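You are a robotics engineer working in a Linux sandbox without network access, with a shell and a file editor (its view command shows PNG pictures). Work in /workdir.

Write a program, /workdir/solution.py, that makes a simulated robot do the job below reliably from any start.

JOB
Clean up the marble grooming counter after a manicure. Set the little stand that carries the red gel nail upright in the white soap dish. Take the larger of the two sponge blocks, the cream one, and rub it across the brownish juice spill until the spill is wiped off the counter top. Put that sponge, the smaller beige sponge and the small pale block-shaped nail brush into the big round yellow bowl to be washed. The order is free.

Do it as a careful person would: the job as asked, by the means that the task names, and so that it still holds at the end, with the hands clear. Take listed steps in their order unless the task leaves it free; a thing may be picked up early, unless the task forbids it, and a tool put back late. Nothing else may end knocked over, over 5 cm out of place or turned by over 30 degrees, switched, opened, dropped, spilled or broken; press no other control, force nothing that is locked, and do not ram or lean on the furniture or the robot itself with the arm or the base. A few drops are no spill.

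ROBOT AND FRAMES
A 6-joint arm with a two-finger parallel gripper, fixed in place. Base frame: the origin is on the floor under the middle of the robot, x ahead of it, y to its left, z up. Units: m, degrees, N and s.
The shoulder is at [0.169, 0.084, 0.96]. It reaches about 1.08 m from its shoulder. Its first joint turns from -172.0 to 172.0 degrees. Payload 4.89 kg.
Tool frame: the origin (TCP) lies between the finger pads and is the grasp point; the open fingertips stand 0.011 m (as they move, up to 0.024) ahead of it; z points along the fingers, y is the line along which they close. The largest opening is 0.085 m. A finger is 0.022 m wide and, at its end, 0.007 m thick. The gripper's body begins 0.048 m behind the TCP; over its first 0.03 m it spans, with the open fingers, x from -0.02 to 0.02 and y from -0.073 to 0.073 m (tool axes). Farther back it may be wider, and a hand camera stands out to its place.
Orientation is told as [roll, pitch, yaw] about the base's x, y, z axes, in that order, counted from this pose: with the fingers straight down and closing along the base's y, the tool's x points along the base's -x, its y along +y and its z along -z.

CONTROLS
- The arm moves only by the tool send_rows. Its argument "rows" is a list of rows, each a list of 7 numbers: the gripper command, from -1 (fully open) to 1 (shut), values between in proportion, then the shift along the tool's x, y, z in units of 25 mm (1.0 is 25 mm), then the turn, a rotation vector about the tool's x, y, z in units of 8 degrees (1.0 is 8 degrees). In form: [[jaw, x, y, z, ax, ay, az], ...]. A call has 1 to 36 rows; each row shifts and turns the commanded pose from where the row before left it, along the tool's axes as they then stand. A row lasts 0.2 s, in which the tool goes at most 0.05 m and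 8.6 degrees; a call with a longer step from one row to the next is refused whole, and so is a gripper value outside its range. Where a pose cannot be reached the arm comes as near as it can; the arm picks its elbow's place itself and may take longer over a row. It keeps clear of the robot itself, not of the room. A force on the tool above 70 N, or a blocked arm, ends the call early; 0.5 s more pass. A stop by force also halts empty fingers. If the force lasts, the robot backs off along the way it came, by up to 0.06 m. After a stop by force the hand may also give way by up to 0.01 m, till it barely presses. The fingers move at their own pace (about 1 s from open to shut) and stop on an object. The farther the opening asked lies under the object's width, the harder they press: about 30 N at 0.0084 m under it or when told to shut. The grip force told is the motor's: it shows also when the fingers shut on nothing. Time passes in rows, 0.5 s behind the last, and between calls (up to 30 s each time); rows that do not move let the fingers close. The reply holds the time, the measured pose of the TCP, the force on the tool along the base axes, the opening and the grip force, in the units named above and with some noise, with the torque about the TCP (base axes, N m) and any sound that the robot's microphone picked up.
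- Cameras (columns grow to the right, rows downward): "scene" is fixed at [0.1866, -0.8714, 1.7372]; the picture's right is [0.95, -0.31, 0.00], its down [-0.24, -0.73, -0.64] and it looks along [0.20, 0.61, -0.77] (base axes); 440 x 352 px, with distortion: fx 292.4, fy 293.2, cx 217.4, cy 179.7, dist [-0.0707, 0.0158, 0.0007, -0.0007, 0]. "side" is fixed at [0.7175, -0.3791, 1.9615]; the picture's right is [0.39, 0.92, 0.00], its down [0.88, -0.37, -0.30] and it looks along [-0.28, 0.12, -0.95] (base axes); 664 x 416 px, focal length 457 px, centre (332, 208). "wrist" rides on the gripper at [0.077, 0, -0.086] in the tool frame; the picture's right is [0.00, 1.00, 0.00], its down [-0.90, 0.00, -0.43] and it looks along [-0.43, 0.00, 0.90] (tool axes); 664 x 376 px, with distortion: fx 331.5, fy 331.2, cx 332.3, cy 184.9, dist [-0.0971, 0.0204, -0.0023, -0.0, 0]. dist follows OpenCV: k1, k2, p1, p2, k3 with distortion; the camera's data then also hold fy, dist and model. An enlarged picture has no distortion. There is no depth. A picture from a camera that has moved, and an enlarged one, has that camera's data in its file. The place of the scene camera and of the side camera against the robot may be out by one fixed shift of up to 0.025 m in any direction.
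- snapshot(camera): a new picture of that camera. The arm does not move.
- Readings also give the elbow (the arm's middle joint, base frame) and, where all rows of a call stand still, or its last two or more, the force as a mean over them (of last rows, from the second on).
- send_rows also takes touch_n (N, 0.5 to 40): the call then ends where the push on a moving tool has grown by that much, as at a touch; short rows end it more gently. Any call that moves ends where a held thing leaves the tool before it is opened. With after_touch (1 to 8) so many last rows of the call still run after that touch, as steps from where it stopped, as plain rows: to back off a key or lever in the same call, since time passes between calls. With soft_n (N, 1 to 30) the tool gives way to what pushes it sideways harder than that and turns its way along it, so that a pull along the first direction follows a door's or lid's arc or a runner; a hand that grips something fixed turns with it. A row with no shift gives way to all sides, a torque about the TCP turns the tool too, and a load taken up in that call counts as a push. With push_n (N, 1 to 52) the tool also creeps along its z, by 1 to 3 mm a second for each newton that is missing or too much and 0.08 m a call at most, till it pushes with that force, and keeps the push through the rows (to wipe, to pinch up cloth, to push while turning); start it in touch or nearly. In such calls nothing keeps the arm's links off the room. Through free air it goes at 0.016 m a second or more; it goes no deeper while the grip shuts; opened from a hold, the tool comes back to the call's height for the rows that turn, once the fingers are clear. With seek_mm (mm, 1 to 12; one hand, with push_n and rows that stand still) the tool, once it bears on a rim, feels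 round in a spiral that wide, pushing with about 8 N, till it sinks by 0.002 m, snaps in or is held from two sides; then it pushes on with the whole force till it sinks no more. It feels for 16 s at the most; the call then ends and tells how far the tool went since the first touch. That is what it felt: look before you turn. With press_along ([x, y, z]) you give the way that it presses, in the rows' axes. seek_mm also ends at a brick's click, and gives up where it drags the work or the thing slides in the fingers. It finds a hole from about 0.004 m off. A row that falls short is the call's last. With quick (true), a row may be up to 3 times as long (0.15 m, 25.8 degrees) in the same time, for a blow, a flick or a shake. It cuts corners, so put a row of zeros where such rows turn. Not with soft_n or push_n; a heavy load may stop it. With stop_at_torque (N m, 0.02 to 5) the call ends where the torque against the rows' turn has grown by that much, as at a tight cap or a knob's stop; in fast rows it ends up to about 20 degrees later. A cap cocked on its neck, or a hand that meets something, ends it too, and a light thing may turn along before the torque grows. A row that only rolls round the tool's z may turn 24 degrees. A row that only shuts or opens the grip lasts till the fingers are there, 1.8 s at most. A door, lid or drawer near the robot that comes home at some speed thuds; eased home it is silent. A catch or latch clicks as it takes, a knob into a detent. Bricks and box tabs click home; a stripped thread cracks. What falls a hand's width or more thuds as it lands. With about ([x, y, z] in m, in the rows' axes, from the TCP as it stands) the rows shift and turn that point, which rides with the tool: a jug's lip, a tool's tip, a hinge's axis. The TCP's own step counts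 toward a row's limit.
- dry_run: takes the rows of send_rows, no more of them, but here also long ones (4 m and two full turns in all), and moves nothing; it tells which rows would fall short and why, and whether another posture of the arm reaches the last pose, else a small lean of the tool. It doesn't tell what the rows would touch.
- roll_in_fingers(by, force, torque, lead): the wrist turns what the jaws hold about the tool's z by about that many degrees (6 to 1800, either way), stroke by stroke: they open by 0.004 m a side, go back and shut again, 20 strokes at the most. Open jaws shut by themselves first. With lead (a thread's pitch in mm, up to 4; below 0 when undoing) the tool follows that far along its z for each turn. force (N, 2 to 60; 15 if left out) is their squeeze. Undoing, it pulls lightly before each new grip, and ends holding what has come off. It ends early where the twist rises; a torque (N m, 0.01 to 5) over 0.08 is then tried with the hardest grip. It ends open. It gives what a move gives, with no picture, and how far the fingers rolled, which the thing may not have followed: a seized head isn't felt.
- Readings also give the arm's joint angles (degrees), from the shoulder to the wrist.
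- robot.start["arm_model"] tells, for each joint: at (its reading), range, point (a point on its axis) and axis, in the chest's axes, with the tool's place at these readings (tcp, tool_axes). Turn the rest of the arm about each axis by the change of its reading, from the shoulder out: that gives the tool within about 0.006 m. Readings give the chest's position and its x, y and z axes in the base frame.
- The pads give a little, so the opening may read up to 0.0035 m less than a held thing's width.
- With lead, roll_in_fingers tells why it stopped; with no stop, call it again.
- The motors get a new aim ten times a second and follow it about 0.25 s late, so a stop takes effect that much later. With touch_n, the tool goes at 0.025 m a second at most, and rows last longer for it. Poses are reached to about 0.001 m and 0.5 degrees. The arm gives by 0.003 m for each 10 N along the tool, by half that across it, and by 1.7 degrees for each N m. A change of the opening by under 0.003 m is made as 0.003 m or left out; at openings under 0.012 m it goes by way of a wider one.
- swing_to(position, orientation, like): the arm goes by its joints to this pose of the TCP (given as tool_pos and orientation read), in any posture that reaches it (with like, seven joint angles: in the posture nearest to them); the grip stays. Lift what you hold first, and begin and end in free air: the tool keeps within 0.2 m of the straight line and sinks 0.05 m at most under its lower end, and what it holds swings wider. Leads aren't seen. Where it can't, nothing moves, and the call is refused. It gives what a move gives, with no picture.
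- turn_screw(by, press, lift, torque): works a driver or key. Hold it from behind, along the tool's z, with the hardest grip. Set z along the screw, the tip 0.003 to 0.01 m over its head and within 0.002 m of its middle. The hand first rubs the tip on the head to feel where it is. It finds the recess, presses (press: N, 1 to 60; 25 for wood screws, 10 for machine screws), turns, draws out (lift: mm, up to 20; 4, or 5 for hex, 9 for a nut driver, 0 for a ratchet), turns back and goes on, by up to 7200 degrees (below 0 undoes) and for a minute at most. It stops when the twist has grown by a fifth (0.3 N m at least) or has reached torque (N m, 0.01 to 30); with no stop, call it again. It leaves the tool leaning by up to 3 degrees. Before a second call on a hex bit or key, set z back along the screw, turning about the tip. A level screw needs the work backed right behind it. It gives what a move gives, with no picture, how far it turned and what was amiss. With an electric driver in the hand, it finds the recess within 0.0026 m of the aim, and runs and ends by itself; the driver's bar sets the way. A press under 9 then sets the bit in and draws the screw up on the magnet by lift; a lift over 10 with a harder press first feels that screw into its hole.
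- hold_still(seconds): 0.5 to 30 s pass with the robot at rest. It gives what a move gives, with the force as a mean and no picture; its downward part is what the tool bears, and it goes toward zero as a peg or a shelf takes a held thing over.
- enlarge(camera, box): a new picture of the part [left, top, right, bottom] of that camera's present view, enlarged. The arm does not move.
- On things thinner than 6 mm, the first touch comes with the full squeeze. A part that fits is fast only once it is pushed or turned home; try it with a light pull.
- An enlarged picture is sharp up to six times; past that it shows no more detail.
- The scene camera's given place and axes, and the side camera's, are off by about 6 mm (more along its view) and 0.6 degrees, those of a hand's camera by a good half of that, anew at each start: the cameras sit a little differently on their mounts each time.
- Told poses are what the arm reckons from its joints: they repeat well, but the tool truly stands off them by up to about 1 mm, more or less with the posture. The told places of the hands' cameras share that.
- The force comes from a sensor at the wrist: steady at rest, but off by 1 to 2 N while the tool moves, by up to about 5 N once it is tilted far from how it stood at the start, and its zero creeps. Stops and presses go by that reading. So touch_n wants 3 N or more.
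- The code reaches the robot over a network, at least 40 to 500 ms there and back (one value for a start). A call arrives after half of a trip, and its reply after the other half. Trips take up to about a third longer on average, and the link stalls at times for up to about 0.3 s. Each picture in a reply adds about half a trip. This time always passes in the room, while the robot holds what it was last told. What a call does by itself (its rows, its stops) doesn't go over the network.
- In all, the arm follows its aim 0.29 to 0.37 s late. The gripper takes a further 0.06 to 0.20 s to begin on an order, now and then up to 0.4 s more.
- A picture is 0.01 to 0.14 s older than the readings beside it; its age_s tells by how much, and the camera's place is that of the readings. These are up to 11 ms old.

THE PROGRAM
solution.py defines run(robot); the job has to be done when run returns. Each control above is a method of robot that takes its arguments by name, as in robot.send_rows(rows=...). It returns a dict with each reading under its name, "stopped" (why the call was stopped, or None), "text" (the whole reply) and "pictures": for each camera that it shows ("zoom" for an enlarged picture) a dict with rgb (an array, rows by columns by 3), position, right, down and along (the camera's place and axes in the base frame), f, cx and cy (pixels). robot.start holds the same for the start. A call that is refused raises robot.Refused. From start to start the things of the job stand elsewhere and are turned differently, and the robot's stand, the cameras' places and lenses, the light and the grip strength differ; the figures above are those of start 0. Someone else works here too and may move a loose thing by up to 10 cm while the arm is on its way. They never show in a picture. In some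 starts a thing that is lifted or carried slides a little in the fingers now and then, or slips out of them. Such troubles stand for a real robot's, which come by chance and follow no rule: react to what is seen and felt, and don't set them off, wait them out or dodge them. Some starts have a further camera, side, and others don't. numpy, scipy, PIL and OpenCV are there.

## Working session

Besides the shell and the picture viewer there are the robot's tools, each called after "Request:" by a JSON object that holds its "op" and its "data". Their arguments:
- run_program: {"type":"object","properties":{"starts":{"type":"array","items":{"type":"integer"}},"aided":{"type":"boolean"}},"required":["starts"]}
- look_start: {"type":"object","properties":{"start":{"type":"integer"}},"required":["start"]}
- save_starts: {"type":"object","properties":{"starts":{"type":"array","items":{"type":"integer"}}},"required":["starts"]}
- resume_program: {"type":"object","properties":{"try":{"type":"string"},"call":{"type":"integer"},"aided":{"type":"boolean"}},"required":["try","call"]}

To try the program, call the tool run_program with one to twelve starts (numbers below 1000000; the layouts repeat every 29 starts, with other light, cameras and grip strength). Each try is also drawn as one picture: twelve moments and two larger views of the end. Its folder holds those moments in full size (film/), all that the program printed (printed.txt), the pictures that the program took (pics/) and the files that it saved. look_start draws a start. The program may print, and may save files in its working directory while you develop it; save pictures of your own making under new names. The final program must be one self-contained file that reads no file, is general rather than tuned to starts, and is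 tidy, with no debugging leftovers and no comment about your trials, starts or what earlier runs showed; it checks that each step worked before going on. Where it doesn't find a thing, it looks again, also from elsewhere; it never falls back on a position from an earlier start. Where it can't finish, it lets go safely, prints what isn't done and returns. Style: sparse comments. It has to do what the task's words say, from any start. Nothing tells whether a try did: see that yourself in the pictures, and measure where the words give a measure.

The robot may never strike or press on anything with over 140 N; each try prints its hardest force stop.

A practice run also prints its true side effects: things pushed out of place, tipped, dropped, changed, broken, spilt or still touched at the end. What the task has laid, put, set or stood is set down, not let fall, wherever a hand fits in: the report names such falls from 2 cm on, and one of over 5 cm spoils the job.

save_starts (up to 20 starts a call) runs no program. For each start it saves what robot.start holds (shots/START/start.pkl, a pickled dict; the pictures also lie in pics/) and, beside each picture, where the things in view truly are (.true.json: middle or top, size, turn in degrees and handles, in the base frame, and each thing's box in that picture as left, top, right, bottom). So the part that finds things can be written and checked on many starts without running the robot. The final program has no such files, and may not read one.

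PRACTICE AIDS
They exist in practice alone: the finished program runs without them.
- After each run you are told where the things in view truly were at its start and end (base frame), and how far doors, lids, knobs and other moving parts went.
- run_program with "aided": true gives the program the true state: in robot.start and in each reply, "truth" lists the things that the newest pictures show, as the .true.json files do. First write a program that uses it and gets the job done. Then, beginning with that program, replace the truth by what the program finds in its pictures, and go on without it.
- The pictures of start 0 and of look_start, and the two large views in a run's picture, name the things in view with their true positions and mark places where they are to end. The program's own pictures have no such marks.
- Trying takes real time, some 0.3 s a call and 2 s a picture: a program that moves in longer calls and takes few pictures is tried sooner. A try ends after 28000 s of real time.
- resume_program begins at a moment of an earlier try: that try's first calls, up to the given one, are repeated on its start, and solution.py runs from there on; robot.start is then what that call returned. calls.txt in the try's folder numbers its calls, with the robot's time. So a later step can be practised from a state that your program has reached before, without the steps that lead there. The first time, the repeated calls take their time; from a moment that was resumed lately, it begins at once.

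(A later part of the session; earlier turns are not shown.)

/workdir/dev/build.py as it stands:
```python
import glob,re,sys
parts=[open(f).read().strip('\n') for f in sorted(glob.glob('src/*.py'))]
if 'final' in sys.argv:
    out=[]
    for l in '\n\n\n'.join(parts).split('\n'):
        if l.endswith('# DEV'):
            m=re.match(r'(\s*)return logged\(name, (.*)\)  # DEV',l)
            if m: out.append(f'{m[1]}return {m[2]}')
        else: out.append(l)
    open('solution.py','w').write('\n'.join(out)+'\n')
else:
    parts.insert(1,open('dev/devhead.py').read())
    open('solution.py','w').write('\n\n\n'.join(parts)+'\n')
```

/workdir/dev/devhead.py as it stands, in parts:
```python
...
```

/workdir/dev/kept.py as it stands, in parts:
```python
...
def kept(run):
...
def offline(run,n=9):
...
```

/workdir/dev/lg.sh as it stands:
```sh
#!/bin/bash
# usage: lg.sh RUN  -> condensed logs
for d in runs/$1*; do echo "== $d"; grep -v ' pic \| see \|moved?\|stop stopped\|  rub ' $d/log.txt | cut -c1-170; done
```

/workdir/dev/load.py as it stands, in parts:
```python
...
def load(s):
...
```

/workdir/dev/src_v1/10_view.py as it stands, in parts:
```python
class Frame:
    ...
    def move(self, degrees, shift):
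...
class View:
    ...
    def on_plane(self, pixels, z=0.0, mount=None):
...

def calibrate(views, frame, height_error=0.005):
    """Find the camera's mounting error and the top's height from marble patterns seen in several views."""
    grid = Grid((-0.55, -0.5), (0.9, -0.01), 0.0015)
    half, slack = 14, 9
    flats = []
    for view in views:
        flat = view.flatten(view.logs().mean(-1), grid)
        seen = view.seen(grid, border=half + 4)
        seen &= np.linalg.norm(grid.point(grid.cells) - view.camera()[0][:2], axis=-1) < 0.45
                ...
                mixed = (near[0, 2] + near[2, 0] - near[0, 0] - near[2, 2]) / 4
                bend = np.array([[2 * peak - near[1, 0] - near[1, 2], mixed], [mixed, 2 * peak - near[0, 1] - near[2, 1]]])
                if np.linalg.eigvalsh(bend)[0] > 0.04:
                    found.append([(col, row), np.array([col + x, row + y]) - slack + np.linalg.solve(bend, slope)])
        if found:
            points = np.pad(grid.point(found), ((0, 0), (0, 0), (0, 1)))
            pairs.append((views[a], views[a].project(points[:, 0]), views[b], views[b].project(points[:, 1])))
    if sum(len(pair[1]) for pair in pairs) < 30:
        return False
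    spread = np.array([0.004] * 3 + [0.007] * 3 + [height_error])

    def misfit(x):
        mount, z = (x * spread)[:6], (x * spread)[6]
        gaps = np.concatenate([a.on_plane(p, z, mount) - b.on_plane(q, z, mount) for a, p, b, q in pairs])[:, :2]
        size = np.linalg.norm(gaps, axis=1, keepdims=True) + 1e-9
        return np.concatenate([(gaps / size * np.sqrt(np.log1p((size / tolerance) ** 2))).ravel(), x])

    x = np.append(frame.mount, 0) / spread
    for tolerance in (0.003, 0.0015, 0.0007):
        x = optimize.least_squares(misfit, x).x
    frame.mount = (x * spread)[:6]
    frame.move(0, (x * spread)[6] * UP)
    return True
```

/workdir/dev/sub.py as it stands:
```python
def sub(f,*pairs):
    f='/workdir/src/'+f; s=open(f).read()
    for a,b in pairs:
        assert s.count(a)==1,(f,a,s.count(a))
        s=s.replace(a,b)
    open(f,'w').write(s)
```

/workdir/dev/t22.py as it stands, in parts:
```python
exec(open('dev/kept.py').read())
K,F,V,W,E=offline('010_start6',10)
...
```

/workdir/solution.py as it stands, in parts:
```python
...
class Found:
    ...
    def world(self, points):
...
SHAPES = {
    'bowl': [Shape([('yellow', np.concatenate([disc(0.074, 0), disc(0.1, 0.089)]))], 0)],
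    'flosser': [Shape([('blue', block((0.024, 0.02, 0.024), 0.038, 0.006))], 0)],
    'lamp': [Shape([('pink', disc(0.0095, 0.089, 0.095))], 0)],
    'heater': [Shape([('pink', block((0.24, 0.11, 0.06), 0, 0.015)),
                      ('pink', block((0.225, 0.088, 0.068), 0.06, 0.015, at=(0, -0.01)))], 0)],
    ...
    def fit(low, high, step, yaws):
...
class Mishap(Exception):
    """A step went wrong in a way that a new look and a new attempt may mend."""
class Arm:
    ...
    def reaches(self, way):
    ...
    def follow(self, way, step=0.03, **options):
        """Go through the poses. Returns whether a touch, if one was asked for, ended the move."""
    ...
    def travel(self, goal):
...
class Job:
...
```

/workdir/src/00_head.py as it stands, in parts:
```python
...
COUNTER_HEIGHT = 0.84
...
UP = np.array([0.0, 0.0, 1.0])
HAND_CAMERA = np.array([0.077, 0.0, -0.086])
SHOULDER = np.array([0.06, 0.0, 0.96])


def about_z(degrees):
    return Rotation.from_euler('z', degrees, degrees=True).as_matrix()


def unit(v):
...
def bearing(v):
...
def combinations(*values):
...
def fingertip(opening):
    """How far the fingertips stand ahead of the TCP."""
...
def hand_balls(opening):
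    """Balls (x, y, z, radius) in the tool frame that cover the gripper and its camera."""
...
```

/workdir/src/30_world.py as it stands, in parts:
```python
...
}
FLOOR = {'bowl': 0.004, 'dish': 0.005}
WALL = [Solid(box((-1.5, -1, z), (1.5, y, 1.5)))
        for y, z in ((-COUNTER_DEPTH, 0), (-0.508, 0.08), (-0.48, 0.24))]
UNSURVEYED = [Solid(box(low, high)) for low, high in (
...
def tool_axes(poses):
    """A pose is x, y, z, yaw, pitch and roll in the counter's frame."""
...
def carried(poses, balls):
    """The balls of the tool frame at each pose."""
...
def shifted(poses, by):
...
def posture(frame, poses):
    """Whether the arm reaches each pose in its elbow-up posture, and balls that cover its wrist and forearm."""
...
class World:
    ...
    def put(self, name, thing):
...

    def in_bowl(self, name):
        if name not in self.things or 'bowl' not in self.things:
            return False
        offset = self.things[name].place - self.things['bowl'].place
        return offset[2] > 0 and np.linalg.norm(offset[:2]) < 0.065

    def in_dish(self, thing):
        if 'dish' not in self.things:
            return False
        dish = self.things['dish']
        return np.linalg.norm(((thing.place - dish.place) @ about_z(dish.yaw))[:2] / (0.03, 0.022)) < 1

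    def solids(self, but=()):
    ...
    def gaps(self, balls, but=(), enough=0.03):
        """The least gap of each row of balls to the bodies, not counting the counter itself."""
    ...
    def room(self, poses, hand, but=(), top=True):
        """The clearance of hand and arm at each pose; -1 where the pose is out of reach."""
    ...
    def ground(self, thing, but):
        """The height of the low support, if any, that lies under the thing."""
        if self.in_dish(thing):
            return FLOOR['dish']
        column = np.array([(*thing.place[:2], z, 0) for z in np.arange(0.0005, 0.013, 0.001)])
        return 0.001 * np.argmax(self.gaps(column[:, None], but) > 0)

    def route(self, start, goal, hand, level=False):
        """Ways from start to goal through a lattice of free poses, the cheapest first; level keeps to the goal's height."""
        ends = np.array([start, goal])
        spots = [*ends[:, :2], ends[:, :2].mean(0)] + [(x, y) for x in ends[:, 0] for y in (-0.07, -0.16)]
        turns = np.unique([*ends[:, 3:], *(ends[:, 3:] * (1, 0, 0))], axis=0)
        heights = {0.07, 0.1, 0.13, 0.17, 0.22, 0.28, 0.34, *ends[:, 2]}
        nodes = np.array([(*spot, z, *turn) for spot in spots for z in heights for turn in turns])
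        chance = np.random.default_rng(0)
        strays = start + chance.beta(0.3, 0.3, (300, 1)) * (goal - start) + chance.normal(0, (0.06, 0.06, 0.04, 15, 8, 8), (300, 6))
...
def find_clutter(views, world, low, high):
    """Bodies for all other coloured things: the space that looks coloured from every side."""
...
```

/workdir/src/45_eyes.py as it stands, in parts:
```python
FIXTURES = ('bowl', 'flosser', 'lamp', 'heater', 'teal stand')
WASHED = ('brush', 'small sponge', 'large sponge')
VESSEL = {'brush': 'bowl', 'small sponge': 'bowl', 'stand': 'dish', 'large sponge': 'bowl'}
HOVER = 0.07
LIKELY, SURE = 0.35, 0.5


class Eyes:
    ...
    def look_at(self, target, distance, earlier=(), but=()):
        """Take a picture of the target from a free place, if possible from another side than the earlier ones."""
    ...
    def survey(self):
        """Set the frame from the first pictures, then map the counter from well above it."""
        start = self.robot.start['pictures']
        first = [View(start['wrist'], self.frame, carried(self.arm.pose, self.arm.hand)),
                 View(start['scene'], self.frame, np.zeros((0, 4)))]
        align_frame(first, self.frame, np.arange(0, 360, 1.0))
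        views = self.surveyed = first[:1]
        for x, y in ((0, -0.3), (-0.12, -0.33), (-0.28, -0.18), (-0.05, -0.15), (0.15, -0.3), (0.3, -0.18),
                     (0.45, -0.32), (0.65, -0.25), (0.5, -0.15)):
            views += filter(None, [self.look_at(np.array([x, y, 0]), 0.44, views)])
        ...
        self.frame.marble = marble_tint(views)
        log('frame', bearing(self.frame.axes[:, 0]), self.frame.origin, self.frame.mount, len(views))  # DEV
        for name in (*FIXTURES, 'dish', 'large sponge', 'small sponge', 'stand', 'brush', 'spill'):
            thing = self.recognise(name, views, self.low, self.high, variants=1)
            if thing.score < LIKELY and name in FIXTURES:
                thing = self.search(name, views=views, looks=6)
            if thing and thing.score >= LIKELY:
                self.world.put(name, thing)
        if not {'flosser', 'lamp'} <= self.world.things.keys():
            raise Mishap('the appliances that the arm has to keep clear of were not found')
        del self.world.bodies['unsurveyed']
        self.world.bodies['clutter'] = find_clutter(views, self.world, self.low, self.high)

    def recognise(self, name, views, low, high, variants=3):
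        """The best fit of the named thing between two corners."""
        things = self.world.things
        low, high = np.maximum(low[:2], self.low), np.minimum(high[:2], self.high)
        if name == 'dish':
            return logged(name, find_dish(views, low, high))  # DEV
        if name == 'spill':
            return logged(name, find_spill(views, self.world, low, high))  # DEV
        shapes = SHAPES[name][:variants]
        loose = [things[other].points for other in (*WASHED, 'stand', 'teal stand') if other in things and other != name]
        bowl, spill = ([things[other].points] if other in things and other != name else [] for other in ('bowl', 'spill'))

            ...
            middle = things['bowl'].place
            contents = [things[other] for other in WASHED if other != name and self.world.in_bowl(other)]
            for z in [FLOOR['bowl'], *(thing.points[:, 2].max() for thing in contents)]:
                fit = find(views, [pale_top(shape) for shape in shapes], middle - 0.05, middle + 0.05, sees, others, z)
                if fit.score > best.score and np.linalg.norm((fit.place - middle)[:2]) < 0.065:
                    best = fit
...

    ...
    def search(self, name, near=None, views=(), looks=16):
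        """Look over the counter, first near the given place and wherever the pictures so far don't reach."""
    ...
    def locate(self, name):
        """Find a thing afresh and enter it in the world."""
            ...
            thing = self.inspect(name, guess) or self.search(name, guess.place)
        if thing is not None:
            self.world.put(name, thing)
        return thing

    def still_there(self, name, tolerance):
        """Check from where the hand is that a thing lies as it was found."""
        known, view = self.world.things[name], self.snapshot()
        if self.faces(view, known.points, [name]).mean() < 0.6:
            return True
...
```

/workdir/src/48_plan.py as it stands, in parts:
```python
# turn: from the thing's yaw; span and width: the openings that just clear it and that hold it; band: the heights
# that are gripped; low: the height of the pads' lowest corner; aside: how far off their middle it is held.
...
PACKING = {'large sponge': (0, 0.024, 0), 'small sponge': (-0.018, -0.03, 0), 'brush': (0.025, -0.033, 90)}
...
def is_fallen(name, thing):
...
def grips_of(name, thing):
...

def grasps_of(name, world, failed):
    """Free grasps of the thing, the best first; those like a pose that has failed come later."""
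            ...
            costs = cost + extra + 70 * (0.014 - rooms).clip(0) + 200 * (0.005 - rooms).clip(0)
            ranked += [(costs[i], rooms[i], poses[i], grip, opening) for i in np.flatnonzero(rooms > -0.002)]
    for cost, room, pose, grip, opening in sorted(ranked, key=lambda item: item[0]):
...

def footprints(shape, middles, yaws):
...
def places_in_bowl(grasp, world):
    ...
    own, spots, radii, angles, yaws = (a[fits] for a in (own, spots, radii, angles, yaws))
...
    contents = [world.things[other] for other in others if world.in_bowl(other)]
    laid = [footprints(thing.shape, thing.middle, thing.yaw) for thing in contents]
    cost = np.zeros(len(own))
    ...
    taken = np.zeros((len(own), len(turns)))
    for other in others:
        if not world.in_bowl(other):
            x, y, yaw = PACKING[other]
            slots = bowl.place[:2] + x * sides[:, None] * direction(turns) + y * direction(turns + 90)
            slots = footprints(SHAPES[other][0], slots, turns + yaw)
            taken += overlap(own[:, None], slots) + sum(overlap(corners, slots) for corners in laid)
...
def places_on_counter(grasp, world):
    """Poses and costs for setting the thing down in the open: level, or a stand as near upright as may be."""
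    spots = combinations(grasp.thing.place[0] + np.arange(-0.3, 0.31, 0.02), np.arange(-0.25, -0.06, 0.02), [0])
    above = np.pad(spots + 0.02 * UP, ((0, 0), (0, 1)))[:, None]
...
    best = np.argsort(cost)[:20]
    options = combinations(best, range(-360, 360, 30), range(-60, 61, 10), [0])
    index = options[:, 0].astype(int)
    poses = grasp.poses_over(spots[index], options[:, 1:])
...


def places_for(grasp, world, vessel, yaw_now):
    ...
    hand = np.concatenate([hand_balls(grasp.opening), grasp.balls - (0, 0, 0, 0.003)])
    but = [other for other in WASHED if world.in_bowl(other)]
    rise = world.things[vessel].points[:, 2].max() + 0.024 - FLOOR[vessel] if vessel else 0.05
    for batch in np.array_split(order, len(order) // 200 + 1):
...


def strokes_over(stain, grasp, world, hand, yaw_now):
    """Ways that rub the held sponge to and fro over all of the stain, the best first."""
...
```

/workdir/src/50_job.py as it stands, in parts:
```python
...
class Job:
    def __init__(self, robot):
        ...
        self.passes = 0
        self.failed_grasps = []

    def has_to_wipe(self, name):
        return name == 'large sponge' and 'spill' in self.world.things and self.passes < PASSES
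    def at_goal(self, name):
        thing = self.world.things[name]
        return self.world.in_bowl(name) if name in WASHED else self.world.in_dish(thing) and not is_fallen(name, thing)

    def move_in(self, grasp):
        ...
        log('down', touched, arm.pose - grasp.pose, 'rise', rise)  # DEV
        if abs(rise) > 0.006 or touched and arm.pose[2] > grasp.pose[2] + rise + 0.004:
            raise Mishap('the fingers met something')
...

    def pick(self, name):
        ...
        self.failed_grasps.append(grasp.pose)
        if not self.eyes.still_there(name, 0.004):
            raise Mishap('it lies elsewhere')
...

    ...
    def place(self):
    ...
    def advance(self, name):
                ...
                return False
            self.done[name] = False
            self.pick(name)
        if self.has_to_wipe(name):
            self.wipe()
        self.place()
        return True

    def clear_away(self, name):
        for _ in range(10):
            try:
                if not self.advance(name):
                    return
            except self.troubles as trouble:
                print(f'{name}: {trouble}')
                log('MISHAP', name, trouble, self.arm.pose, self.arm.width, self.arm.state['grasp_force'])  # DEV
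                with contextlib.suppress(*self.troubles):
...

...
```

View /workdir/dev/m1.png

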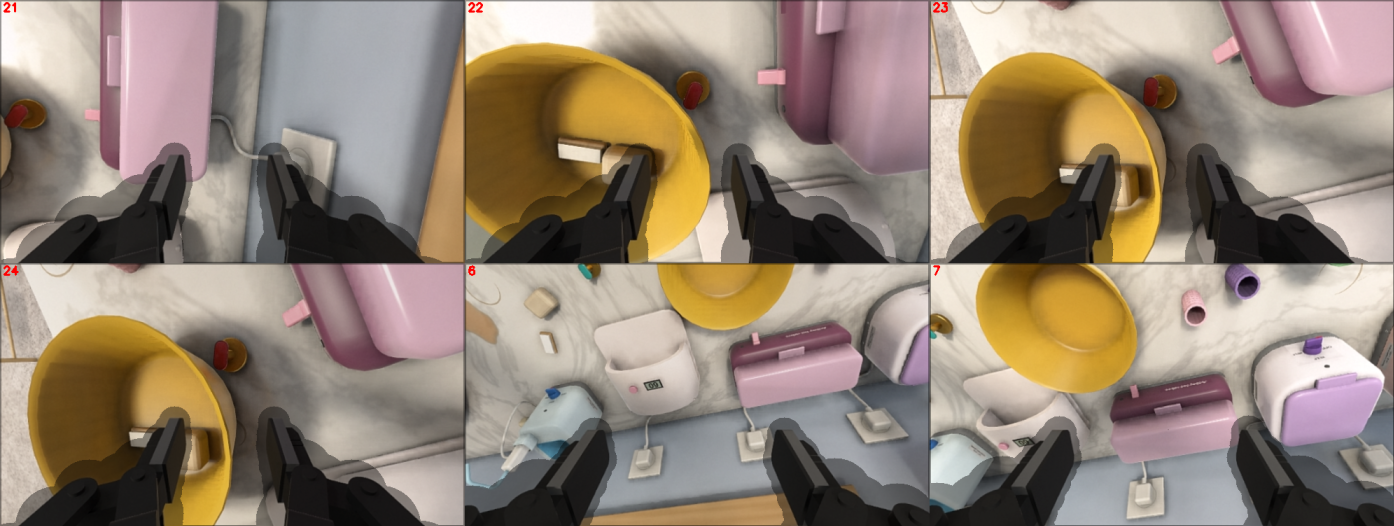

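```bash
cd /workdir && cat > dev/t23.py <<'EOF'
exec(open('dev/kept.py').read())
K,F,V,W,E=offline('011_start5',10)
name='stand'; th=E.recognise('stand',V[22:24],np.array([.5,-.3]),np.array([.7,0])); W.put(name,th); print(th.place,th.yaw, W.things['bowl'].place,W.things['heater'].place)
for s in W.bodies['clutter']:
    if .45<s.low[0]<.7 and s.low[1]<-.17: print(s.low,s.high)
pad = combinations(np.linspace(-0.011, 0.011, 23), [0], np.linspace(-0.036, 0, 37))
res=[]
for grip in grips_of(name,th):
    poses=[]
    for pitch, roll in combinations(range(-60, 61, 5), range(-30,31,10)):
        axes = tool_axes([0, 0, 0, 0, pitch, roll])
        points = (pad + fingertip(grip.width) * UP) @ axes.T
        lift = grip.low + abs(axes[2, 1]) * grip.width / 2 - points[:, 2].min()
        m=(points[:, 2] + lift >= grip.band[0]) & (points[:, 2] + lift <= grip.band[1])
        if not m.any(): continue
        gripped = points[m].mean(0); gripped[0]+=grip.aside
        for yaw in th.yaw + grip.turn + np.arange(-540, 361, 180):
            poses.append([*(th.middle - about_z(yaw) @ gripped)[:2], lift, yaw, pitch, roll])
    poses=np.array(poses)
    r=np.minimum(*(W.room(poses,hand_balls(w),[name],top=False) for w in (grip.span+.01,grip.width)))
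    for i in np.argsort(-r)[:2]: res.append((r[i],grip,poses[i]))
res.sort(key=lambda a:-a[0])
for r,g,p in res[:10]:
    hb=hand_balls(g.span+.01); B=np.concatenate([carried(p[None],hb)[0],posture(F,p[None])[1][0]])
    out=[]
    for b in ('bowl','clutter','heater','wall','lamp'):
        gp=W.gaps(B[:,None],[k for k in W.bodies if k!=b]); i=gp.argmin()
        if gp[i]<.01: out+= [b,round(gp[i],4),(hb[i]*1000).round() if i<len(hb) else 'arm%d'%(i-len(hb))]
    print('%.4f'%r,g.turn,g.low,g.aside,p[3:],*out)
EOF
python dev/t23.py
```

```text
[ 0.585  -0.2255  0.    ] 148.0 [ 0.549 -0.133  0.   ] [ 0.6498 -0.3526  0.    ]
-0.0009 -30 0.018 -0.004 [-62.  15.   0.] bowl -0.0007 [ 11.  18. -40.   8.] heater 0.0032 [-49.  -5. -91.  10.]
-0.0018 -30 0.018 -0.004 [-62.  15. -10.] bowl -0.0018 [  0.   9. -67.  20.]
-0.0028 -45 0.018 -0.004 [-77.  15.   0.] bowl -0.0009 [ 11. -19. -40.   8.] heater -0.0028 [-49.  -5. -91.  10.]
-0.0039 -60 0.018 -0.004 [-92.  25.  30.] bowl -0.0039 [ 11. -23. -20.   8.] heater -0.0027 [-49.   5. -91.  10.]
-0.0040 -15 0.018 -0.004 [-47.  15.  10.] bowl -0.004 [ 11.  19. -19.   8.] heater 0.0019 [-49.  -5. -91.  10.]
-0.0046 -30 0.001 0 [-62.  15.   0.] bowl -0.0046 [  0.   9. -67.  20.] heater 0.0057 [ -49.   -5. -110.   10.]
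-0.0049 -45 0.011 0 [-77.  15. -10.] bowl -0.0049 [  0.  -9. -67.  20.] heater 0.0067 [ -49.   -5. -110.   10.]
-0.0049 -45 0.001 0 [-77.  15.   0.] bowl -0.0049 [  0.  -9. -67.  20.] heater -0.0001 [ -49.   -5. -110.   10.]
-0.0051 -30 0.011 0 [-62.  15.  10.] bowl -0.0051 [  0.   9. -67.  20.] heater -0.0007 [ -49.   -5. -110.   10.]
-0.0051 -15 0.018 -0.004 [-47.  15.   0.] bowl -0.0051 [ 11.  17. -39.   8.]
```

```bash
cd /workdir && python - <<'EOF'
import sys; sys.path.insert(0,'/workdir/dev')
from sub import sub
sub('10_view.py',
("def calibrate(views, frame, height_error=0.005):","def calibrate(views, frame):"),
("""    spread = np.array([0.004] * 3 + [0.007] * 3 + [height_error])

    def misfit(x):
        mount, z = (x * spread)[:6], (x * spread)[6]
        gaps = np.concatenate([a.on_plane(p, z, mount) - b.on_plane(q, z, mount) for a, p, b, q in pairs])[:, :2]
        size = np.linalg.norm(gaps, axis=1, keepdims=True) + 1e-9
        return np.concatenate([(gaps / size * np.sqrt(np.log1p((size / tolerance) ** 2))).ravel(), x])

    x = np.append(frame.mount, 0) / spread
""","""    spread, lift = np.array([0.003] * 3 + [0.007] * 3 + [0.002]), frame.origin[2] - COUNTER_HEIGHT
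    weights = np.concatenate([np.full((len(p), 1), min(1, 5 / len(p))) for _, p, _, _ in pairs])

    def misfit(x):
        mount, z = (x * spread)[:6], (x * spread)[6] - lift
        gaps = np.concatenate([a.on_plane(p, z, mount) - b.on_plane(q, z, mount) for a, p, b, q in pairs])[:, :2]
        size = np.linalg.norm(gaps, axis=1, keepdims=True) + 1e-9
        return np.concatenate([(gaps / size * np.sqrt(weights * np.log1p((size / tolerance) ** 2))).ravel(), x])

    x = np.append(frame.mount, lift) / spread
"""),
("    frame.move(0, (x * spread)[6] * UP)\n    return True","    frame.move(0, ((x * spread)[6] - lift) * UP)"),
("        return False\n","        return\n"))
EOF
cat > dev/t24.py <<'EOF'
exec(open('dev/kept.py').read())
for run in ['009_start0','009_start8','010_start0','010_start3','010_start4','011_start4','011_start5','011_start6','011_start9','011_start10']:
    K,F,V=kept(run)
    F.mount=np.zeros(6); F.origin[2]=.84
    out=[]
    t=time.time()
    for idx in (range(9),range(9),range(13),range(9,len(V) if len(V)<30 else 30)):
        calibrate([V[i] for i in idx],F); out.append(np.append(F.mount[:3],F.origin[2]-.84)*1000)
    print(run,*[o.round(1) for o in out[1:]],'%.0f'%(time.time()-t))
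EOF
python dev/t24.py
```

```text
009_start0 [ 1.8  3.  -2.1  0.6] [ 1.6  2.4 -2.   0.5] [ 1.5  2.  -2.5  0.8] 8
009_start8 [ 0.5  0.5 -3.9 -1.2] [ 0.  -1.1 -4.3 -0.4] [ 0.4 -0.8 -4.4 -0.1] 9
010_start0 [ 1.8  2.1 -2.3  0.4] [ 1.6  1.9 -2.1  0.5] [ 1.4  2.1 -2.2  0.4] 8
010_start3 [ 1.3 -2.9 -1.9  0. ] [ 1.4 -2.8 -2.   0.2] [ 1.4 -2.8 -1.9  0.4] 9
010_start4 [ 0.1  1.3 -1.3 -0.9] [-1.4  2.8 -2.3  0.9] [-1.4  2.7 -2.4  0.6] 8
011_start4 [ 0.1  1.6 -1.1 -1. ] [-1.3  2.8 -2.   0.6] [-1.2  2.8 -2.3  0.9] 11
011_start5 [ 2.8  0.4  2.5 -0.5] [2.4 0.9 1.2 0.9] [ 1.5  1.1 -0.4  3.6] 10
011_start6 [ 1.3 -0.   0.4  0.7] [ 1.7 -0.8  0.4  0.3] [ 0.8 -0.1 -2.9 11.8] 14
011_start9 [-1.4  2.6  4.5 -0.6] [-1.7  3.   3.6  0.9] [-2.3  2.4  3.6  0.9] 8
011_start10 [2.9 2.9 4.2 0.7] [2.4 2.  4.  0.6] [2.1 2.  3.7 0.8] 9
```

```bash
cd /workdir && python - <<'EOF'
import sys; sys.path.insert(0,'/workdir/dev')
from sub import sub
sub('30_world.py',
("""    def route(self, start""",'''    def open_spots(self, near):
        """Spots on the top with their costs: the most open ones that are close by."""
        spots = combinations(near[0] + np.arange(-0.3, 0.31, 0.02), np.arange(-0.25, -0.06, 0.02), [0])
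        clear = self.gaps(np.pad(spots + 0.02 * UP, ((0, 0), (0, 1)))[:, None], enough=0.09)
        cost = np.linalg.norm(spots - near, axis=1) - 20 * clear
        best = np.argsort(cost)[:20]
        return spots[best], cost[best]

    def route(self, start'''),
("""    def in_bowl(self, name):
        if name not in self.things or 'bowl' not in self.things:
            return False
        offset = self.things[name].place - self.things['bowl'].place
        return offset[2] > 0 and np.linalg.norm(offset[:2]) < 0.065

    def in_dish(self, thing):
        if 'dish' not in self.things:
            return False
        dish = self.things['dish']
        return np.linalg.norm(((thing.place - dish.place) @ about_z(dish.yaw))[:2] / (0.03, 0.022)) < 1
""","""    def within(self, vessel, thing):
        if vessel not in self.things:
            return False
        offset = (thing.place - self.things[vessel].place) @ about_z(self.things[vessel].yaw)
        return np.linalg.norm(offset[:2] / INSIDE[vessel]) < 1

    def contents(self, vessel):
        return [name for name in VESSEL if name in self.things and self.within(vessel, self.things[name])]
"""),
("        if self.in_dish(thing):","        if self.within('dish', thing):"),
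("""FLOOR = {'bowl': 0.004, 'dish': 0.005}
""","""FLOOR = {'bowl': 0.004, 'dish': 0.005}
INSIDE = {'bowl': (0.065, 0.065), 'dish': (0.03, 0.022)}
"""))
sub('00_head.py',
("""SHOULDER = np.array([0.06, 0.0, 0.96])
""","""SHOULDER = np.array([0.06, 0.0, 0.96])

FIXTURES = ('bowl', 'flosser', 'lamp', 'heater', 'teal stand')
WASHED = ('brush', 'small sponge', 'large sponge')
VESSEL = {'brush': 'bowl', 'small sponge': 'bowl', 'stand': 'dish', 'large sponge': 'bowl'}
"""))
sub('45_eyes.py',
("""FIXTURES = ('bowl', 'flosser', 'lamp', 'heater', 'teal stand')
WASHED = ('brush', 'small sponge', 'large sponge')
VESSEL = {'brush': 'bowl', 'small sponge': 'bowl', 'stand': 'dish', 'large sponge': 'bowl'}
HOVER = 0.07
""",""),
("""        log('frame', bearing(self.frame.axes[:, 0]), self.frame.origin, self.frame.mount, len(views))  # DEV
        for name in (*FIXTURES, 'dish', 'large sponge', 'small sponge', 'stand', 'brush', 'spill'):
            thing = self.recognise(name, views, self.low, self.high, variants=1)
            if thing.score < LIKELY and name in FIXTURES:
                thing = self.search(name, views=views, looks=6)
            if thing and thing.score >= LIKELY:
                self.world.put(name, thing)
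        if not {'flosser', 'lamp'} <= self.world.things.keys():
            raise Mishap('the appliances that the arm has to keep clear of were not found')
        del self.world.bodies['unsurveyed']
        self.world.bodies['clutter'] = find_clutter(views, self.world, self.low, self.high)
""","""        log('frame', bearing(self.frame.axes[:, 0]), self.frame.origin, self.frame.mount, len(views))  # DEV
        for name in FIXTURES:
            if not self.enter(name) and (thing := self.search(name, views=views, looks=6)):
                self.world.put(name, thing)
        if not {'flosser', 'lamp'} <= self.world.things.keys():
            raise Mishap('the appliances that the arm has to keep clear of were not found')
        del self.world.bodies['unsurveyed']
        spot, close = self.world.open_spots(np.array([self.world.things['flosser'].place[0], 0, 0]))[0][0], []
        for _ in range(4):
            close += filter(None, [self.look_at(spot, 0.27, close)])
        views += close
        calibrate(views, self.frame)
        log('frame', bearing(self.frame.axes[:, 0]), self.frame.origin, self.frame.mount, len(views))  # DEV
        for name in (*FIXTURES, 'dish', 'large sponge', 'small sponge', 'stand', 'brush', 'spill'):
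            self.enter(name)
        self.world.bodies['clutter'] = find_clutter(views, self.world, self.low, self.high)

    def enter(self, name):
        thing = self.recognise(name, self.surveyed, self.low, self.high, variants=1)
        if thing.score >= LIKELY:
            self.world.put(name, thing)
        return thing.score >= LIKELY
"""),
("""            contents = [things[other] for other in WASHED if other != name and self.world.in_bowl(other)]
            for z in [FLOOR['bowl'], *(thing.points[:, 2].max() for thing in contents)]:
""","""            tops = [things[other].points[:, 2].max() for other in self.world.contents('bowl') if other != name]
            for z in (FLOOR['bowl'], *tops):
"""),
("np.linalg.norm((fit.place - middle)[:2]) < 0.065:","self.world.within('bowl', fit):"),
("""        if thing is not None:
            self.world.put(name, thing)
        return thing
""","""        if thing is not None:
            for other in self.world.contents(name) if name in FLOOR else ():
                carried_along = self.world.things[other]
                carried_along.place += thing.place - guess.place
                self.world.put(other, carried_along)
            self.world.put(name, thing)
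        return thing
"""))
sub('48_plan.py',
("# turn: from the thing's yaw;","HOVER = 0.07\nSLIDE = 0.03\n\n# turn: from the thing's yaw;"),
("def grasps_of(name, world, failed):","def grasps_of(name, world, failed, least_room=-0.002):"),
("np.flatnonzero(rooms > -0.002)","np.flatnonzero(rooms > least_room)"),
("""    others = [other for other in WASHED if other != grasp.name]
    contents = [world.things[other] for other in others if world.in_bowl(other)]
""","""    contents = [world.things[name] for name in world.contents('bowl')]
"""),
("""    for other in others:
        if not world.in_bowl(other):
            x, y, yaw = PACKING[other]
""","""    for name, (x, y, yaw) in PACKING.items():
        if name not in (grasp.name, *world.contents('bowl')):
"""),
("footprints(SHAPES[other][0], slots","footprints(SHAPES[name][0], slots"),
("""    spots = combinations(grasp.thing.place[0] + np.arange(-0.3, 0.31, 0.02), np.arange(-0.25, -0.06, 0.02), [0])
    above = np.pad(spots + 0.02 * UP, ((0, 0), (0, 1)))[:, None]
    cost = np.linalg.norm(spots - grasp.thing.place, axis=1) - 20 * world.gaps(above, enough=0.09)
    best = np.argsort(cost)[:20]
    options = combinations(best, range(-360, 360, 30), range(-60, 61, 10), [0])
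""","""    spots, cost = world.open_spots(grasp.thing.place)
    options = combinations(range(len(spots)), range(-360, 360, 30), range(-60, 61, 10), [0])
"""),
("    but = [other for other in WASHED if world.in_bowl(other)]\n","    but = world.contents('bowl')\n"),
("def strokes_over(",'''def slides_of_bowl(name, world):
    """Ways for shut fingers to enter the bowl and slide it a little away from the named thing, the best first."""
    bowl, hand = world.things['bowl'], hand_balls(0)
    away = bowl.place - world.things[name].place
    moving = ['bowl', *world.contents('bowl')]
    for turn in (0, 20, -20, 40, -40, 60, -60):
        along = about_z(turn) @ unit(away * (1, 1, 0))
        moved = np.pad(bowl.points + SLIDE * along, ((0, 0), (0, 1)))
        if (bowl.place + SLIDE * along)[1] > -0.085 or world.gaps(moved[None], [name, *moving])[0] < 0.008:
            continue
        for halves in range(-2, 3):
            middle = np.array([*bowl.place[:2], 0.062, bearing(along) + 180 * halves, 15 if halves % 2 else -15, 0])
            way = np.array([shifted(middle, out * along + up * UP) for out, up in (
                (0.045, 0.09), (0.045, 0), (0.061 + SLIDE, 0), (0.045 + SLIDE, 0), (0.045 + SLIDE, 0.09))])
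            if world.room(way[:2], hand).min() > 0.003 and world.room(way[2:], hand, moving).min() > 0.008:
                yield way


def strokes_over('''))
sub('50_job.py',
("        self.failed_grasps = []\n","        self.failed_grasps = []\n        self.bowl_slid = False\n"),
("""        return self.world.in_bowl(name) if name in WASHED else self.world.in_dish(thing) and not is_fallen(name, thing)
""","""        return self.world.within(VESSEL[name], thing) and not is_fallen(name, thing)

    def bowl_in_the_way(self, name):
        things = self.world.things
        if self.bowl_slid or 'bowl' not in things or not 0.07 < np.linalg.norm(things[name].place - things['bowl'].place) < 0.15:
            return False
        return len(self.failed_grasps) > 2 or next(grasps_of(name, self.world, [], 0.002), None) is None

    def slide_bowl(self, name):
        arm, self.bowl_slid = self.arm, True
        arm.grip(0)
        for way in itertools.islice(slides_of_bowl(name, self.world), 6):
            if arm.travel(way[0]) and arm.reaches(way[1:]):
                if arm.follow(way[1:2], 0.004, touch_n=4):
                    arm.follow(way[:1], 0.012)
                else:
                    arm.follow(way[2:3], 0.003, touch_n=15)
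                    log('slid', arm.pose - way[2], arm.state['contact_force'])  # DEV
                    arm.follow([arm.pose + pose - way[2] for pose in way[3:]], 0.012)
                break
        self.eyes.locate('bowl')
"""),
("self.eyes.still_there(name, 0.004):","self.eyes.still_there(name, 0.003 + 0.001 * len(self.failed_grasps)):"),
("if abs(rise) > 0.006 or touched and","if not -0.009 < rise < 0.006 or touched and"),
("""            self.done[name] = False
            self.pick(name)
""","""            self.done[name] = False
            if self.bowl_in_the_way(name):
                self.slide_bowl(name)
                return True
            self.pick(name)
"""),
("""    def clear_away(self, name):
""","""    def clear_away(self, name):
        self.failed_grasps.clear()
"""),
("""                print(f'{name}: {trouble}')
""",""))
EOF
sed -i 's/except self.troubles as trouble:/except self.troubles as trouble:/' src/50_job.py
python dev/build.py; grep -n 'in_bowl\|in_dish' solution.py; python - <<'EOF'
exec(open('dev/kept.py').read())
K,F,V,W,E=offline('011_start5',10)
name='stand'; th=E.recognise('stand',V[22:24],np.array([.5,-.3]),np.array([.7,0])); W.put(name,th)
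print(next(grasps_of(name,W,[],.002),None))
for w in itertools.islice(slides_of_bowl(name,W),2): print(w)
b=W.things['bowl']; b.place+=(w[4]-w[0])[:3]; W.put('bowl',b)
log=lambda *a:print(*a[2:])
next(grasps_of(name,W,[],.002),None)
print(W.open_spots(np.array([W.things['flosser'].place[0],0,0]))[0][0],W.things['flosser'].place)
EOF
```

```text
1160:def places_in_bowl(grasp, world):
1193:def places_in_dish(grasp, world):
1215:    poses, cost = {'bowl': places_in_bowl, 'dish': places_in_dish, None: places_on_counter}[vessel](grasp, world)
None
[[  0.5327  -0.0911   0.152  -68.7346  15.       0.    ]
 [  0.5327  -0.0911   0.062  -68.7346  15.       0.    ]
 [  0.516   -0.0482   0.062  -68.7346  15.       0.    ]
 [  0.5218  -0.0631   0.062  -68.7346  15.       0.    ]
 [  0.5218  -0.0631   0.152  -68.7346  15.       0.    ]]
[[  0.5193  -0.0992   0.152  -48.7346  15.       0.    ]
 [  0.5193  -0.0992   0.062  -48.7346  15.       0.    ]
 [  0.489   -0.0646   0.062  -48.7346  15.       0.    ]
 [  0.4995  -0.0766   0.062  -48.7346  15.       0.    ]
 [  0.4995  -0.0766   0.152  -48.7346  15.       0.    ]]
[  0.5858  -0.2264   0.0367 -47.      10.       0.    ] w 0.0132 0.03851288377731227 room 0.012435168212731388 0.41071155668056736
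[ 0.0902 -0.07    0.    ] [ 0.1102 -0.3038  0.    ]
```

```bash
cd /workdir && python - <<'EOF'
import sys; sys.path.insert(0,'/workdir/dev')
from sub import sub
sub('30_world.py',("""        if self.within('dish', thing):
            return FLOOR['dish']
""","""        for vessel, floor in FLOOR.items():
            if self.within(vessel, thing):
                return floor
"""))
EOF
cat > dev/drop.py <<'EOF'
_place=Job.place
DROPPED=set()
def place(self):
    arm=self.arm; name=arm.load.name
    if name in DROP and name not in DROPPED:
        DROPPED.add(name)
        rng=np.random.default_rng(int(abs(arm.robot.start['tool_pos'][0])*1e5)+len(DROPPED))
        spots=self.world.open_spots(np.array([self.world.things['flosser'].place[0]+.05,-.2,0]))[0]
        for k in range(200):
            s=spots[rng.integers(len(spots))]
            tilt=(rng.choice([-70,70]),0) if name=='stand' and rng.random()<.6 else (0,rng.choice([-60,60]))
            pose=np.array([s[0],min(s[1],-.13),.075,rng.uniform(-250,60),*tilt])
            if self.world.room(pose[None],np.concatenate([arm.hand,hand_balls(.085)]))[0]>.01 and arm.travel(pose): break
        load,arm.load=arm.load,None
        arm.grip(.085); arm.load=load
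        log('DROPPED',name,arm.pose)
        raise Mishap('dropped on purpose')
    _place(self)
Job.place=place
EOF
cat >> dev/build.py <<'EOF'
if 'drop' in sys.argv:
    open('solution.py','a').write('\nDROP=%r\n'%(sys.argv[sys.argv.index('drop')+1].split(','),)+open('dev/drop.py').read())
EOF
python dev/build.py
```

```text
(no output)
```

Request:
{"op": "run_program", "data": {"starts": [5,4]}}

```text
start 5: the program ran to its end; ended at 434 s after 236 calls; force stops 0; side effects: none; picture: runs/012_start5/film.png
truly, at the start (base frame, m): gel nail stand middle [0.877, -0.048, 0.856], turned 105.0 degrees; soap dish top [0.269, -0.453, 0.845], turned -45.0 degrees; face sponge middle [0.566, -0.636, 0.855]; spinbowl top [0.785, -0.007, 0.844], turned -45.0 degrees; makeup sponge middle [0.53, -0.248, 0.854]; nail brush middle [0.552, -0.339, 0.846], turned -66.0 degrees; flosser wand middle [0.576, -0.463, 1.056], turned -135.0 degrees; soap dish middle [0.269, -0.453, 0.863], turned -45.0 degrees; flosser dial middle [0.594, -0.439, 0.89], turned to 0.0 degrees (shut 0.0, open 180.0); flosser hose middle [0.554, -0.541, 0.918]; water flosser middle [0.643, -0.488, 0.929], turned -135.0 degrees
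truly, at the end (base frame, m): gel nail stand middle [0.271, -0.453, 0.86], turned 75.0 degrees; soap dish top [0.269, -0.453, 0.845], turned -45.0 degrees; face sponge middle [0.79, 0.01, 0.859]; spinbowl top [0.764, 0.003, 0.844], turned -46.0 degrees; makeup sponge middle [0.738, -0.036, 0.858]; nail brush middle [0.729, 0.022, 0.85], turned -66.0 degrees; soap dish middle [0.269, -0.453, 0.863], turned -45.0 degrees; hair dryer middle [0.289, -0.621, 0.882], turned 175.0 degrees; hair dryer switch middle [0.245, -0.655, 0.882], turned to -0.0 degrees (shut 0.0, open 50.0); flosser hose middle [0.554, -0.541, 0.918]; flosser wand middle [0.576, -0.463, 1.056], turned -135.0 degrees; flosser dial middle [0.594, -0.439, 0.89], turned to 0.0 degrees (shut 0.0, open 180.0); water flosser middle [0.643, -0.488, 0.929], turned -135.0 degrees; hairbrush middle [0.079, -0.616, 0.86], turned -130.0 degrees; demister switch middle [0.626, -0.668, 1.125], turned to -0.0 degrees (shut 0.0, open 50.0); water flosser plug middle [0.677, -0.649, 0.97], turned -135.0 degrees
truly, parts that move: flosser dial turns from 0 (shut) to 180 (open) degrees: 0 at the start, 0 to 0 on the way, 0 at the end; third brown hair serum pump slides from 0 (shut) to 13 (open) mm: -0 at the start, -0 to -0 on the way, -0 at the end; demister switch turns from 0 (shut) to 50 (open) degrees: -0 at the start, -0 to -0 on the way, -0 at the end; hair dryer switch turns from 0 (shut) to 50 (open) degrees: -0 at the start, -0 to -0 on the way, -0 at the end; nail lamp button slides from 0 (shut) to 3 (open) mm: -0 at the start, -0 to -0 on the way, -0 at the end; roller heater lid turns from 0 (shut) to 105 (open) degrees: -0 at the start, -0 to -0 on the way, -0 at the end; roller heater switch turns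 from 0 (shut) to 50 (open) degrees: -0 at the start, -0 to -0 on the way, -0 at the end; wax warmer dial turns from 0 (shut) to 180 (open) degrees: 0 at the start, 0 to 0 on the way, 0 at the end
All done.

start 4: the program ran to its end; ended at 340 s after 193 calls; force stops 0; side effects: none; picture: runs/012_start4/film.png
truly, at the start (base frame, m): gel nail stand middle [0.65, -0.004, 0.856], turned 175.0 degrees; soap dish top [0.234, -0.488, 0.845], turned -45.0 degrees; face sponge middle [0.531, -0.672, 0.855]; spinbowl top [0.754, -0.044, 0.844], turned -45.0 degrees; makeup sponge middle [0.495, -0.283, 0.854]; nail brush middle [0.395, -0.274, 0.846], turned 151.0 degrees; soap dish middle [0.234, -0.488, 0.863], turned -45.0 degrees
truly, at the end (base frame, m): gel nail stand middle [0.229, -0.495, 0.86], turned -106.0 degrees; soap dish top [0.234, -0.488, 0.845], turned -45.0 degrees; face sponge middle [0.763, -0.072, 0.859]; spinbowl top [0.754, -0.044, 0.844], turned -45.0 degrees; makeup sponge middle [0.716, -0.021, 0.858]; nail brush middle [0.773, -0.014, 0.85], turned -155.0 degrees; soap dish middle [0.234, -0.488, 0.863], turned -45.0 degrees; hair dryer switch middle [0.21, -0.69, 0.882], turned to -0.0 degrees (shut 0.0, open 50.0); hair dryer middle [0.254, -0.656, 0.882], turned 175.0 degrees; hairbrush middle [0.044, -0.651, 0.86], turned -130.0 degrees; flosser hose middle [0.519, -0.576, 0.918]; flosser wand middle [0.541, -0.498, 1.056], turned -135.0 degrees; flosser dial middle [0.559, -0.474, 0.89], turned to 0.0 degrees (shut 0.0, open 180.0); creams drawer middle [0.235, -0.64, 0.65], slid to 0.0 (shut 0.0, open 0.343); water flosser middle [0.608, -0.523, 0.929], turned -135.0 degrees; hair dryer cord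 middle [0.245, -0.878, 0.855]
truly, parts that move: flosser dial turns from 0 (shut) to 180 (open) degrees: 0 at the start, 0 to 0 on the way, 0 at the end; demister switch turns from 0 (shut) to 50 (open) degrees: -0 at the start, -0 to -0 on the way, -0 at the end; nail lamp button slides from 0 (shut) to 3 (open) mm: -0 at the start, -0 to -0 on the way, -0 at the end; hair dryer switch turns from 0 (shut) to 50 (open) degrees: -0 at the start, -0 to -0 on the way, -0 at the end; roller heater switch turns from 0 (shut) to 50 (open) degrees: -0 at the start, -0 to -0 on the way, -0 at the end; roller heater lid turns from 0 (shut) to 105 (open) degrees: -0 at the start, -0 to -0 on the way, -0 at the end; wax warmer lid turns from 0 (shut) to 105 (open) degrees: -0 at the start, -0 to -0 on the way, -0 at the end; wax warmer dial turns from 0 (shut) to 180 (open) degrees: 0 at the start, 0 to 0 on the way, 0 at the end
All done.
```

```bash
cd /workdir && dev/lg.sh 012 | cut -c1-150; grep -h 'moved?' runs/012*/log.txt | cut -c7-70
```

```text
== runs/012_start4
   27 frame 45 [ 0.2916 -0.3133  0.8391] [-0.0021  0.0029 -0.0002  0.0005  0.0048 -0.    ] 10
   50 frame 45 [ 0.2916 -0.3133  0.841 ] [-0.0014  0.0028 -0.0026 -0.001   0.0051 -0.0002] 14
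   78 grasp brush [   0.1      -0.046     0.0249 -254.        0.        0.    ] w 0.024 0.046 room 0.03 0
   88 down True [ 0.0004 -0.0003 -0.004  -0.2     0.1    -0.2   ] rise -0.0008484
   91 grip 0.0239 27.5
  109 set brush bowl True [   0.5509   -0.1303    0.0297 -200.        0.2      -6.4556] [ 0.0008 -0.0004  0.001  -0.1    -0.1     0.1556]
  127 grasp small sponge [   0.1647   -0.1223    0.0328 -160.        0.        0.    ] w 0.02583 0.063 room 0.03 0
  138 down False [ 0.     -0.0002 -0.001   0.2     0.1    -0.2   ] rise 0
  140 grip 0.0264 3.7
  158 set small sponge bowl True [   0.5044   -0.1062    0.0385 -200.       -0.3     -12.816 ] [-0.0012 -0.0027 -0.0055 -0.      0.3    -0.084 ]
  172 grasp stand [  0.4711  -0.0342   0.0266 -66.     -20.       0.    ] w 0.034 0.056 room 0.01459 0.94
  172 grasp stand [  0.4711  -0.0342   0.0266 -66.     -20.       0.    ] w 0.034 0.056 room 0.01459 0.94
  189 down True [ 0.0001 -0.0014 -0.0041  0.2    -0.2     0.    ] rise 4.751e-05
  192 grip 0.034 27.5
  206 set stand dish True [-0.165  -0.0819  0.0358  0.     -3.9     0.    ] [ 0.     -0.001  -0.0018  0.1    -0.3    -0.    ]
  236 grasp large sponge [-0.0851 -0.4229  0.0317 -5.      0.      0.    ] w 0.03843 0.083 room 0.01107 0.205
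  255 down False [ 0.     -0.0007 -0.0002  0.5    -0.1    -0.2   ] rise 0
  257 grip 0.0391 6.2
  268 wipe True [-0.0314 -0.1724  0.0334 -5.     -0.2     0.1   ] [ 0.0005 -0.0003  0.0016  0.1    -0.1    -0.1   ] 9
  289 left 0 unseen 0
  292 left 0 unseen 0
  306 set large sponge bowl True [  0.5037  -0.1583   0.0409 -20.      -0.2     -8.8341] [ 0.001   0.0007 -0.0029  0.2     0.      0.3341]
== runs/012_start5
   31 frame 45 [ 0.3027 -0.3026  0.8411] [ 0.0025  0.0007  0.001  -0.0041  0.0127 -0.0015] 10
   53 frame 45 [ 0.3027 -0.3026  0.8409] [ 0.0025  0.0014  0.0013 -0.0023  0.0124 -0.0018] 14
   84 grasp brush [   0.1495   -0.2015    0.0249 -111.        0.        0.    ] w 0.024 0.046 room 0.03 0
   98 down True [-0.0004  0.0001 -0.0044 -0.      0.4     0.1   ] rise -0.00129
  101 grip 0.024 27.4
  119 set brush bowl True [   0.5408   -0.0968    0.0297 -110.       -0.1      -6.4556] [-0.0013  0.0017  0.005  -0.      0.1    -0.1444]
  138 grasp small sponge [   0.1997   -0.1218    0.0328 -160.        0.        0.    ] w 0.02583 0.063 room 0.03 0
  154 down False [-0.0001  0.0003 -0.     -0.3     0.2     0.3   ] rise 0
  155 grip 0.0265 3.8
  170 MISHAP small sponge the bowl stands elsewhere [  0.5047  -0.2232   0.2905 -50.3     -0.2     20.4   ] 0.0265 3.2
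  186 set small sponge bowl True [   0.517    -0.1446    0.0394 -110.        0.2     -12.816 ] [ 0.0018  0.0001 -0.0047  0.1     0.1     0.216 ]
  246 slid [ 0.0013 -0.0003  0.0004 -0.2654  0.3     0.2   ] [0.3, 0.6, 0.4]
  264 grasp stand [  0.5851  -0.2265   0.0367 -60.      10.       0.    ] w 0.0132 0.0416 room 0.009769 0.7662
  284 down False [ 0.0002 -0.0001 -0.0005 -0.2     0.     -0.2   ] rise 0
  286 grip 0.0127 28.5
  303 set stand dish True [ -0.1302  -0.0822   0.0414 -60.      10.       0.    ] [ 0.0017  0.0001 -0.0009  0.      0.     -0.2   ]
  331 grasp large sponge [-0.0494 -0.4213  0.0317 -5.      0.      0.    ] w 0.03843 0.083 room 0.01269 0.09177
  344 down False [ 0.0001  0.0003  0.0001  0.1     0.     -0.1   ] rise 0
  346 grip 0.0383 6.4
  357 wipe True [ 0.0046 -0.169   0.0339 -4.9    -0.2    -0.    ] [-0.0003 -0.0009  0.0026  0.1    -0.2    -0.1   ] 9
  379 left 0 unseen 6
  381 left 0 unseen 0
  398 set large sponge bowl True [ 0.5622 -0.1217  0.0412 70.     -0.2    -8.8341] [-0.0013  0.0006 -0.0031 -0.     -0.     -0.1659]
moved? brush [-0.0002  0.0003  0.    ] 0
moved? bowl [0.0025 0.0005 0.    ] 0
moved? small sponge [-0.0004 -0.0004  0.    ] 0
moved? bowl [-0.0025  0.0045  0.    ] 0
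moved? stand [ 0.0005 -0.001   0.    ] 4
moved? dish [-0.001  0.     0.   ] 0
moved? large sponge [0.0006 0.0001 0.    ] 1
moved? bowl [0.     0.0015 0.    ] 0
moved? brush [ 0.0003 -0.0012  0.    ] 0
moved? bowl [0.0005 0.0005 0.    ] 0
moved? small sponge [-0.0009 -0.0004  0.    ] 0
moved? bowl [-0.0035 -0.005   0.    ] 0
moved? bowl [-0.004 -0.004  0.   ] 0
moved? stand [ 0.001  -0.0005  0.    ] 2
moved? dish [ 0.001 -0.002  0.   ] 0
moved? large sponge [0.0006 0.0001 0.    ] 0
moved? bowl [-0.001  0.     0.   ] 0
```

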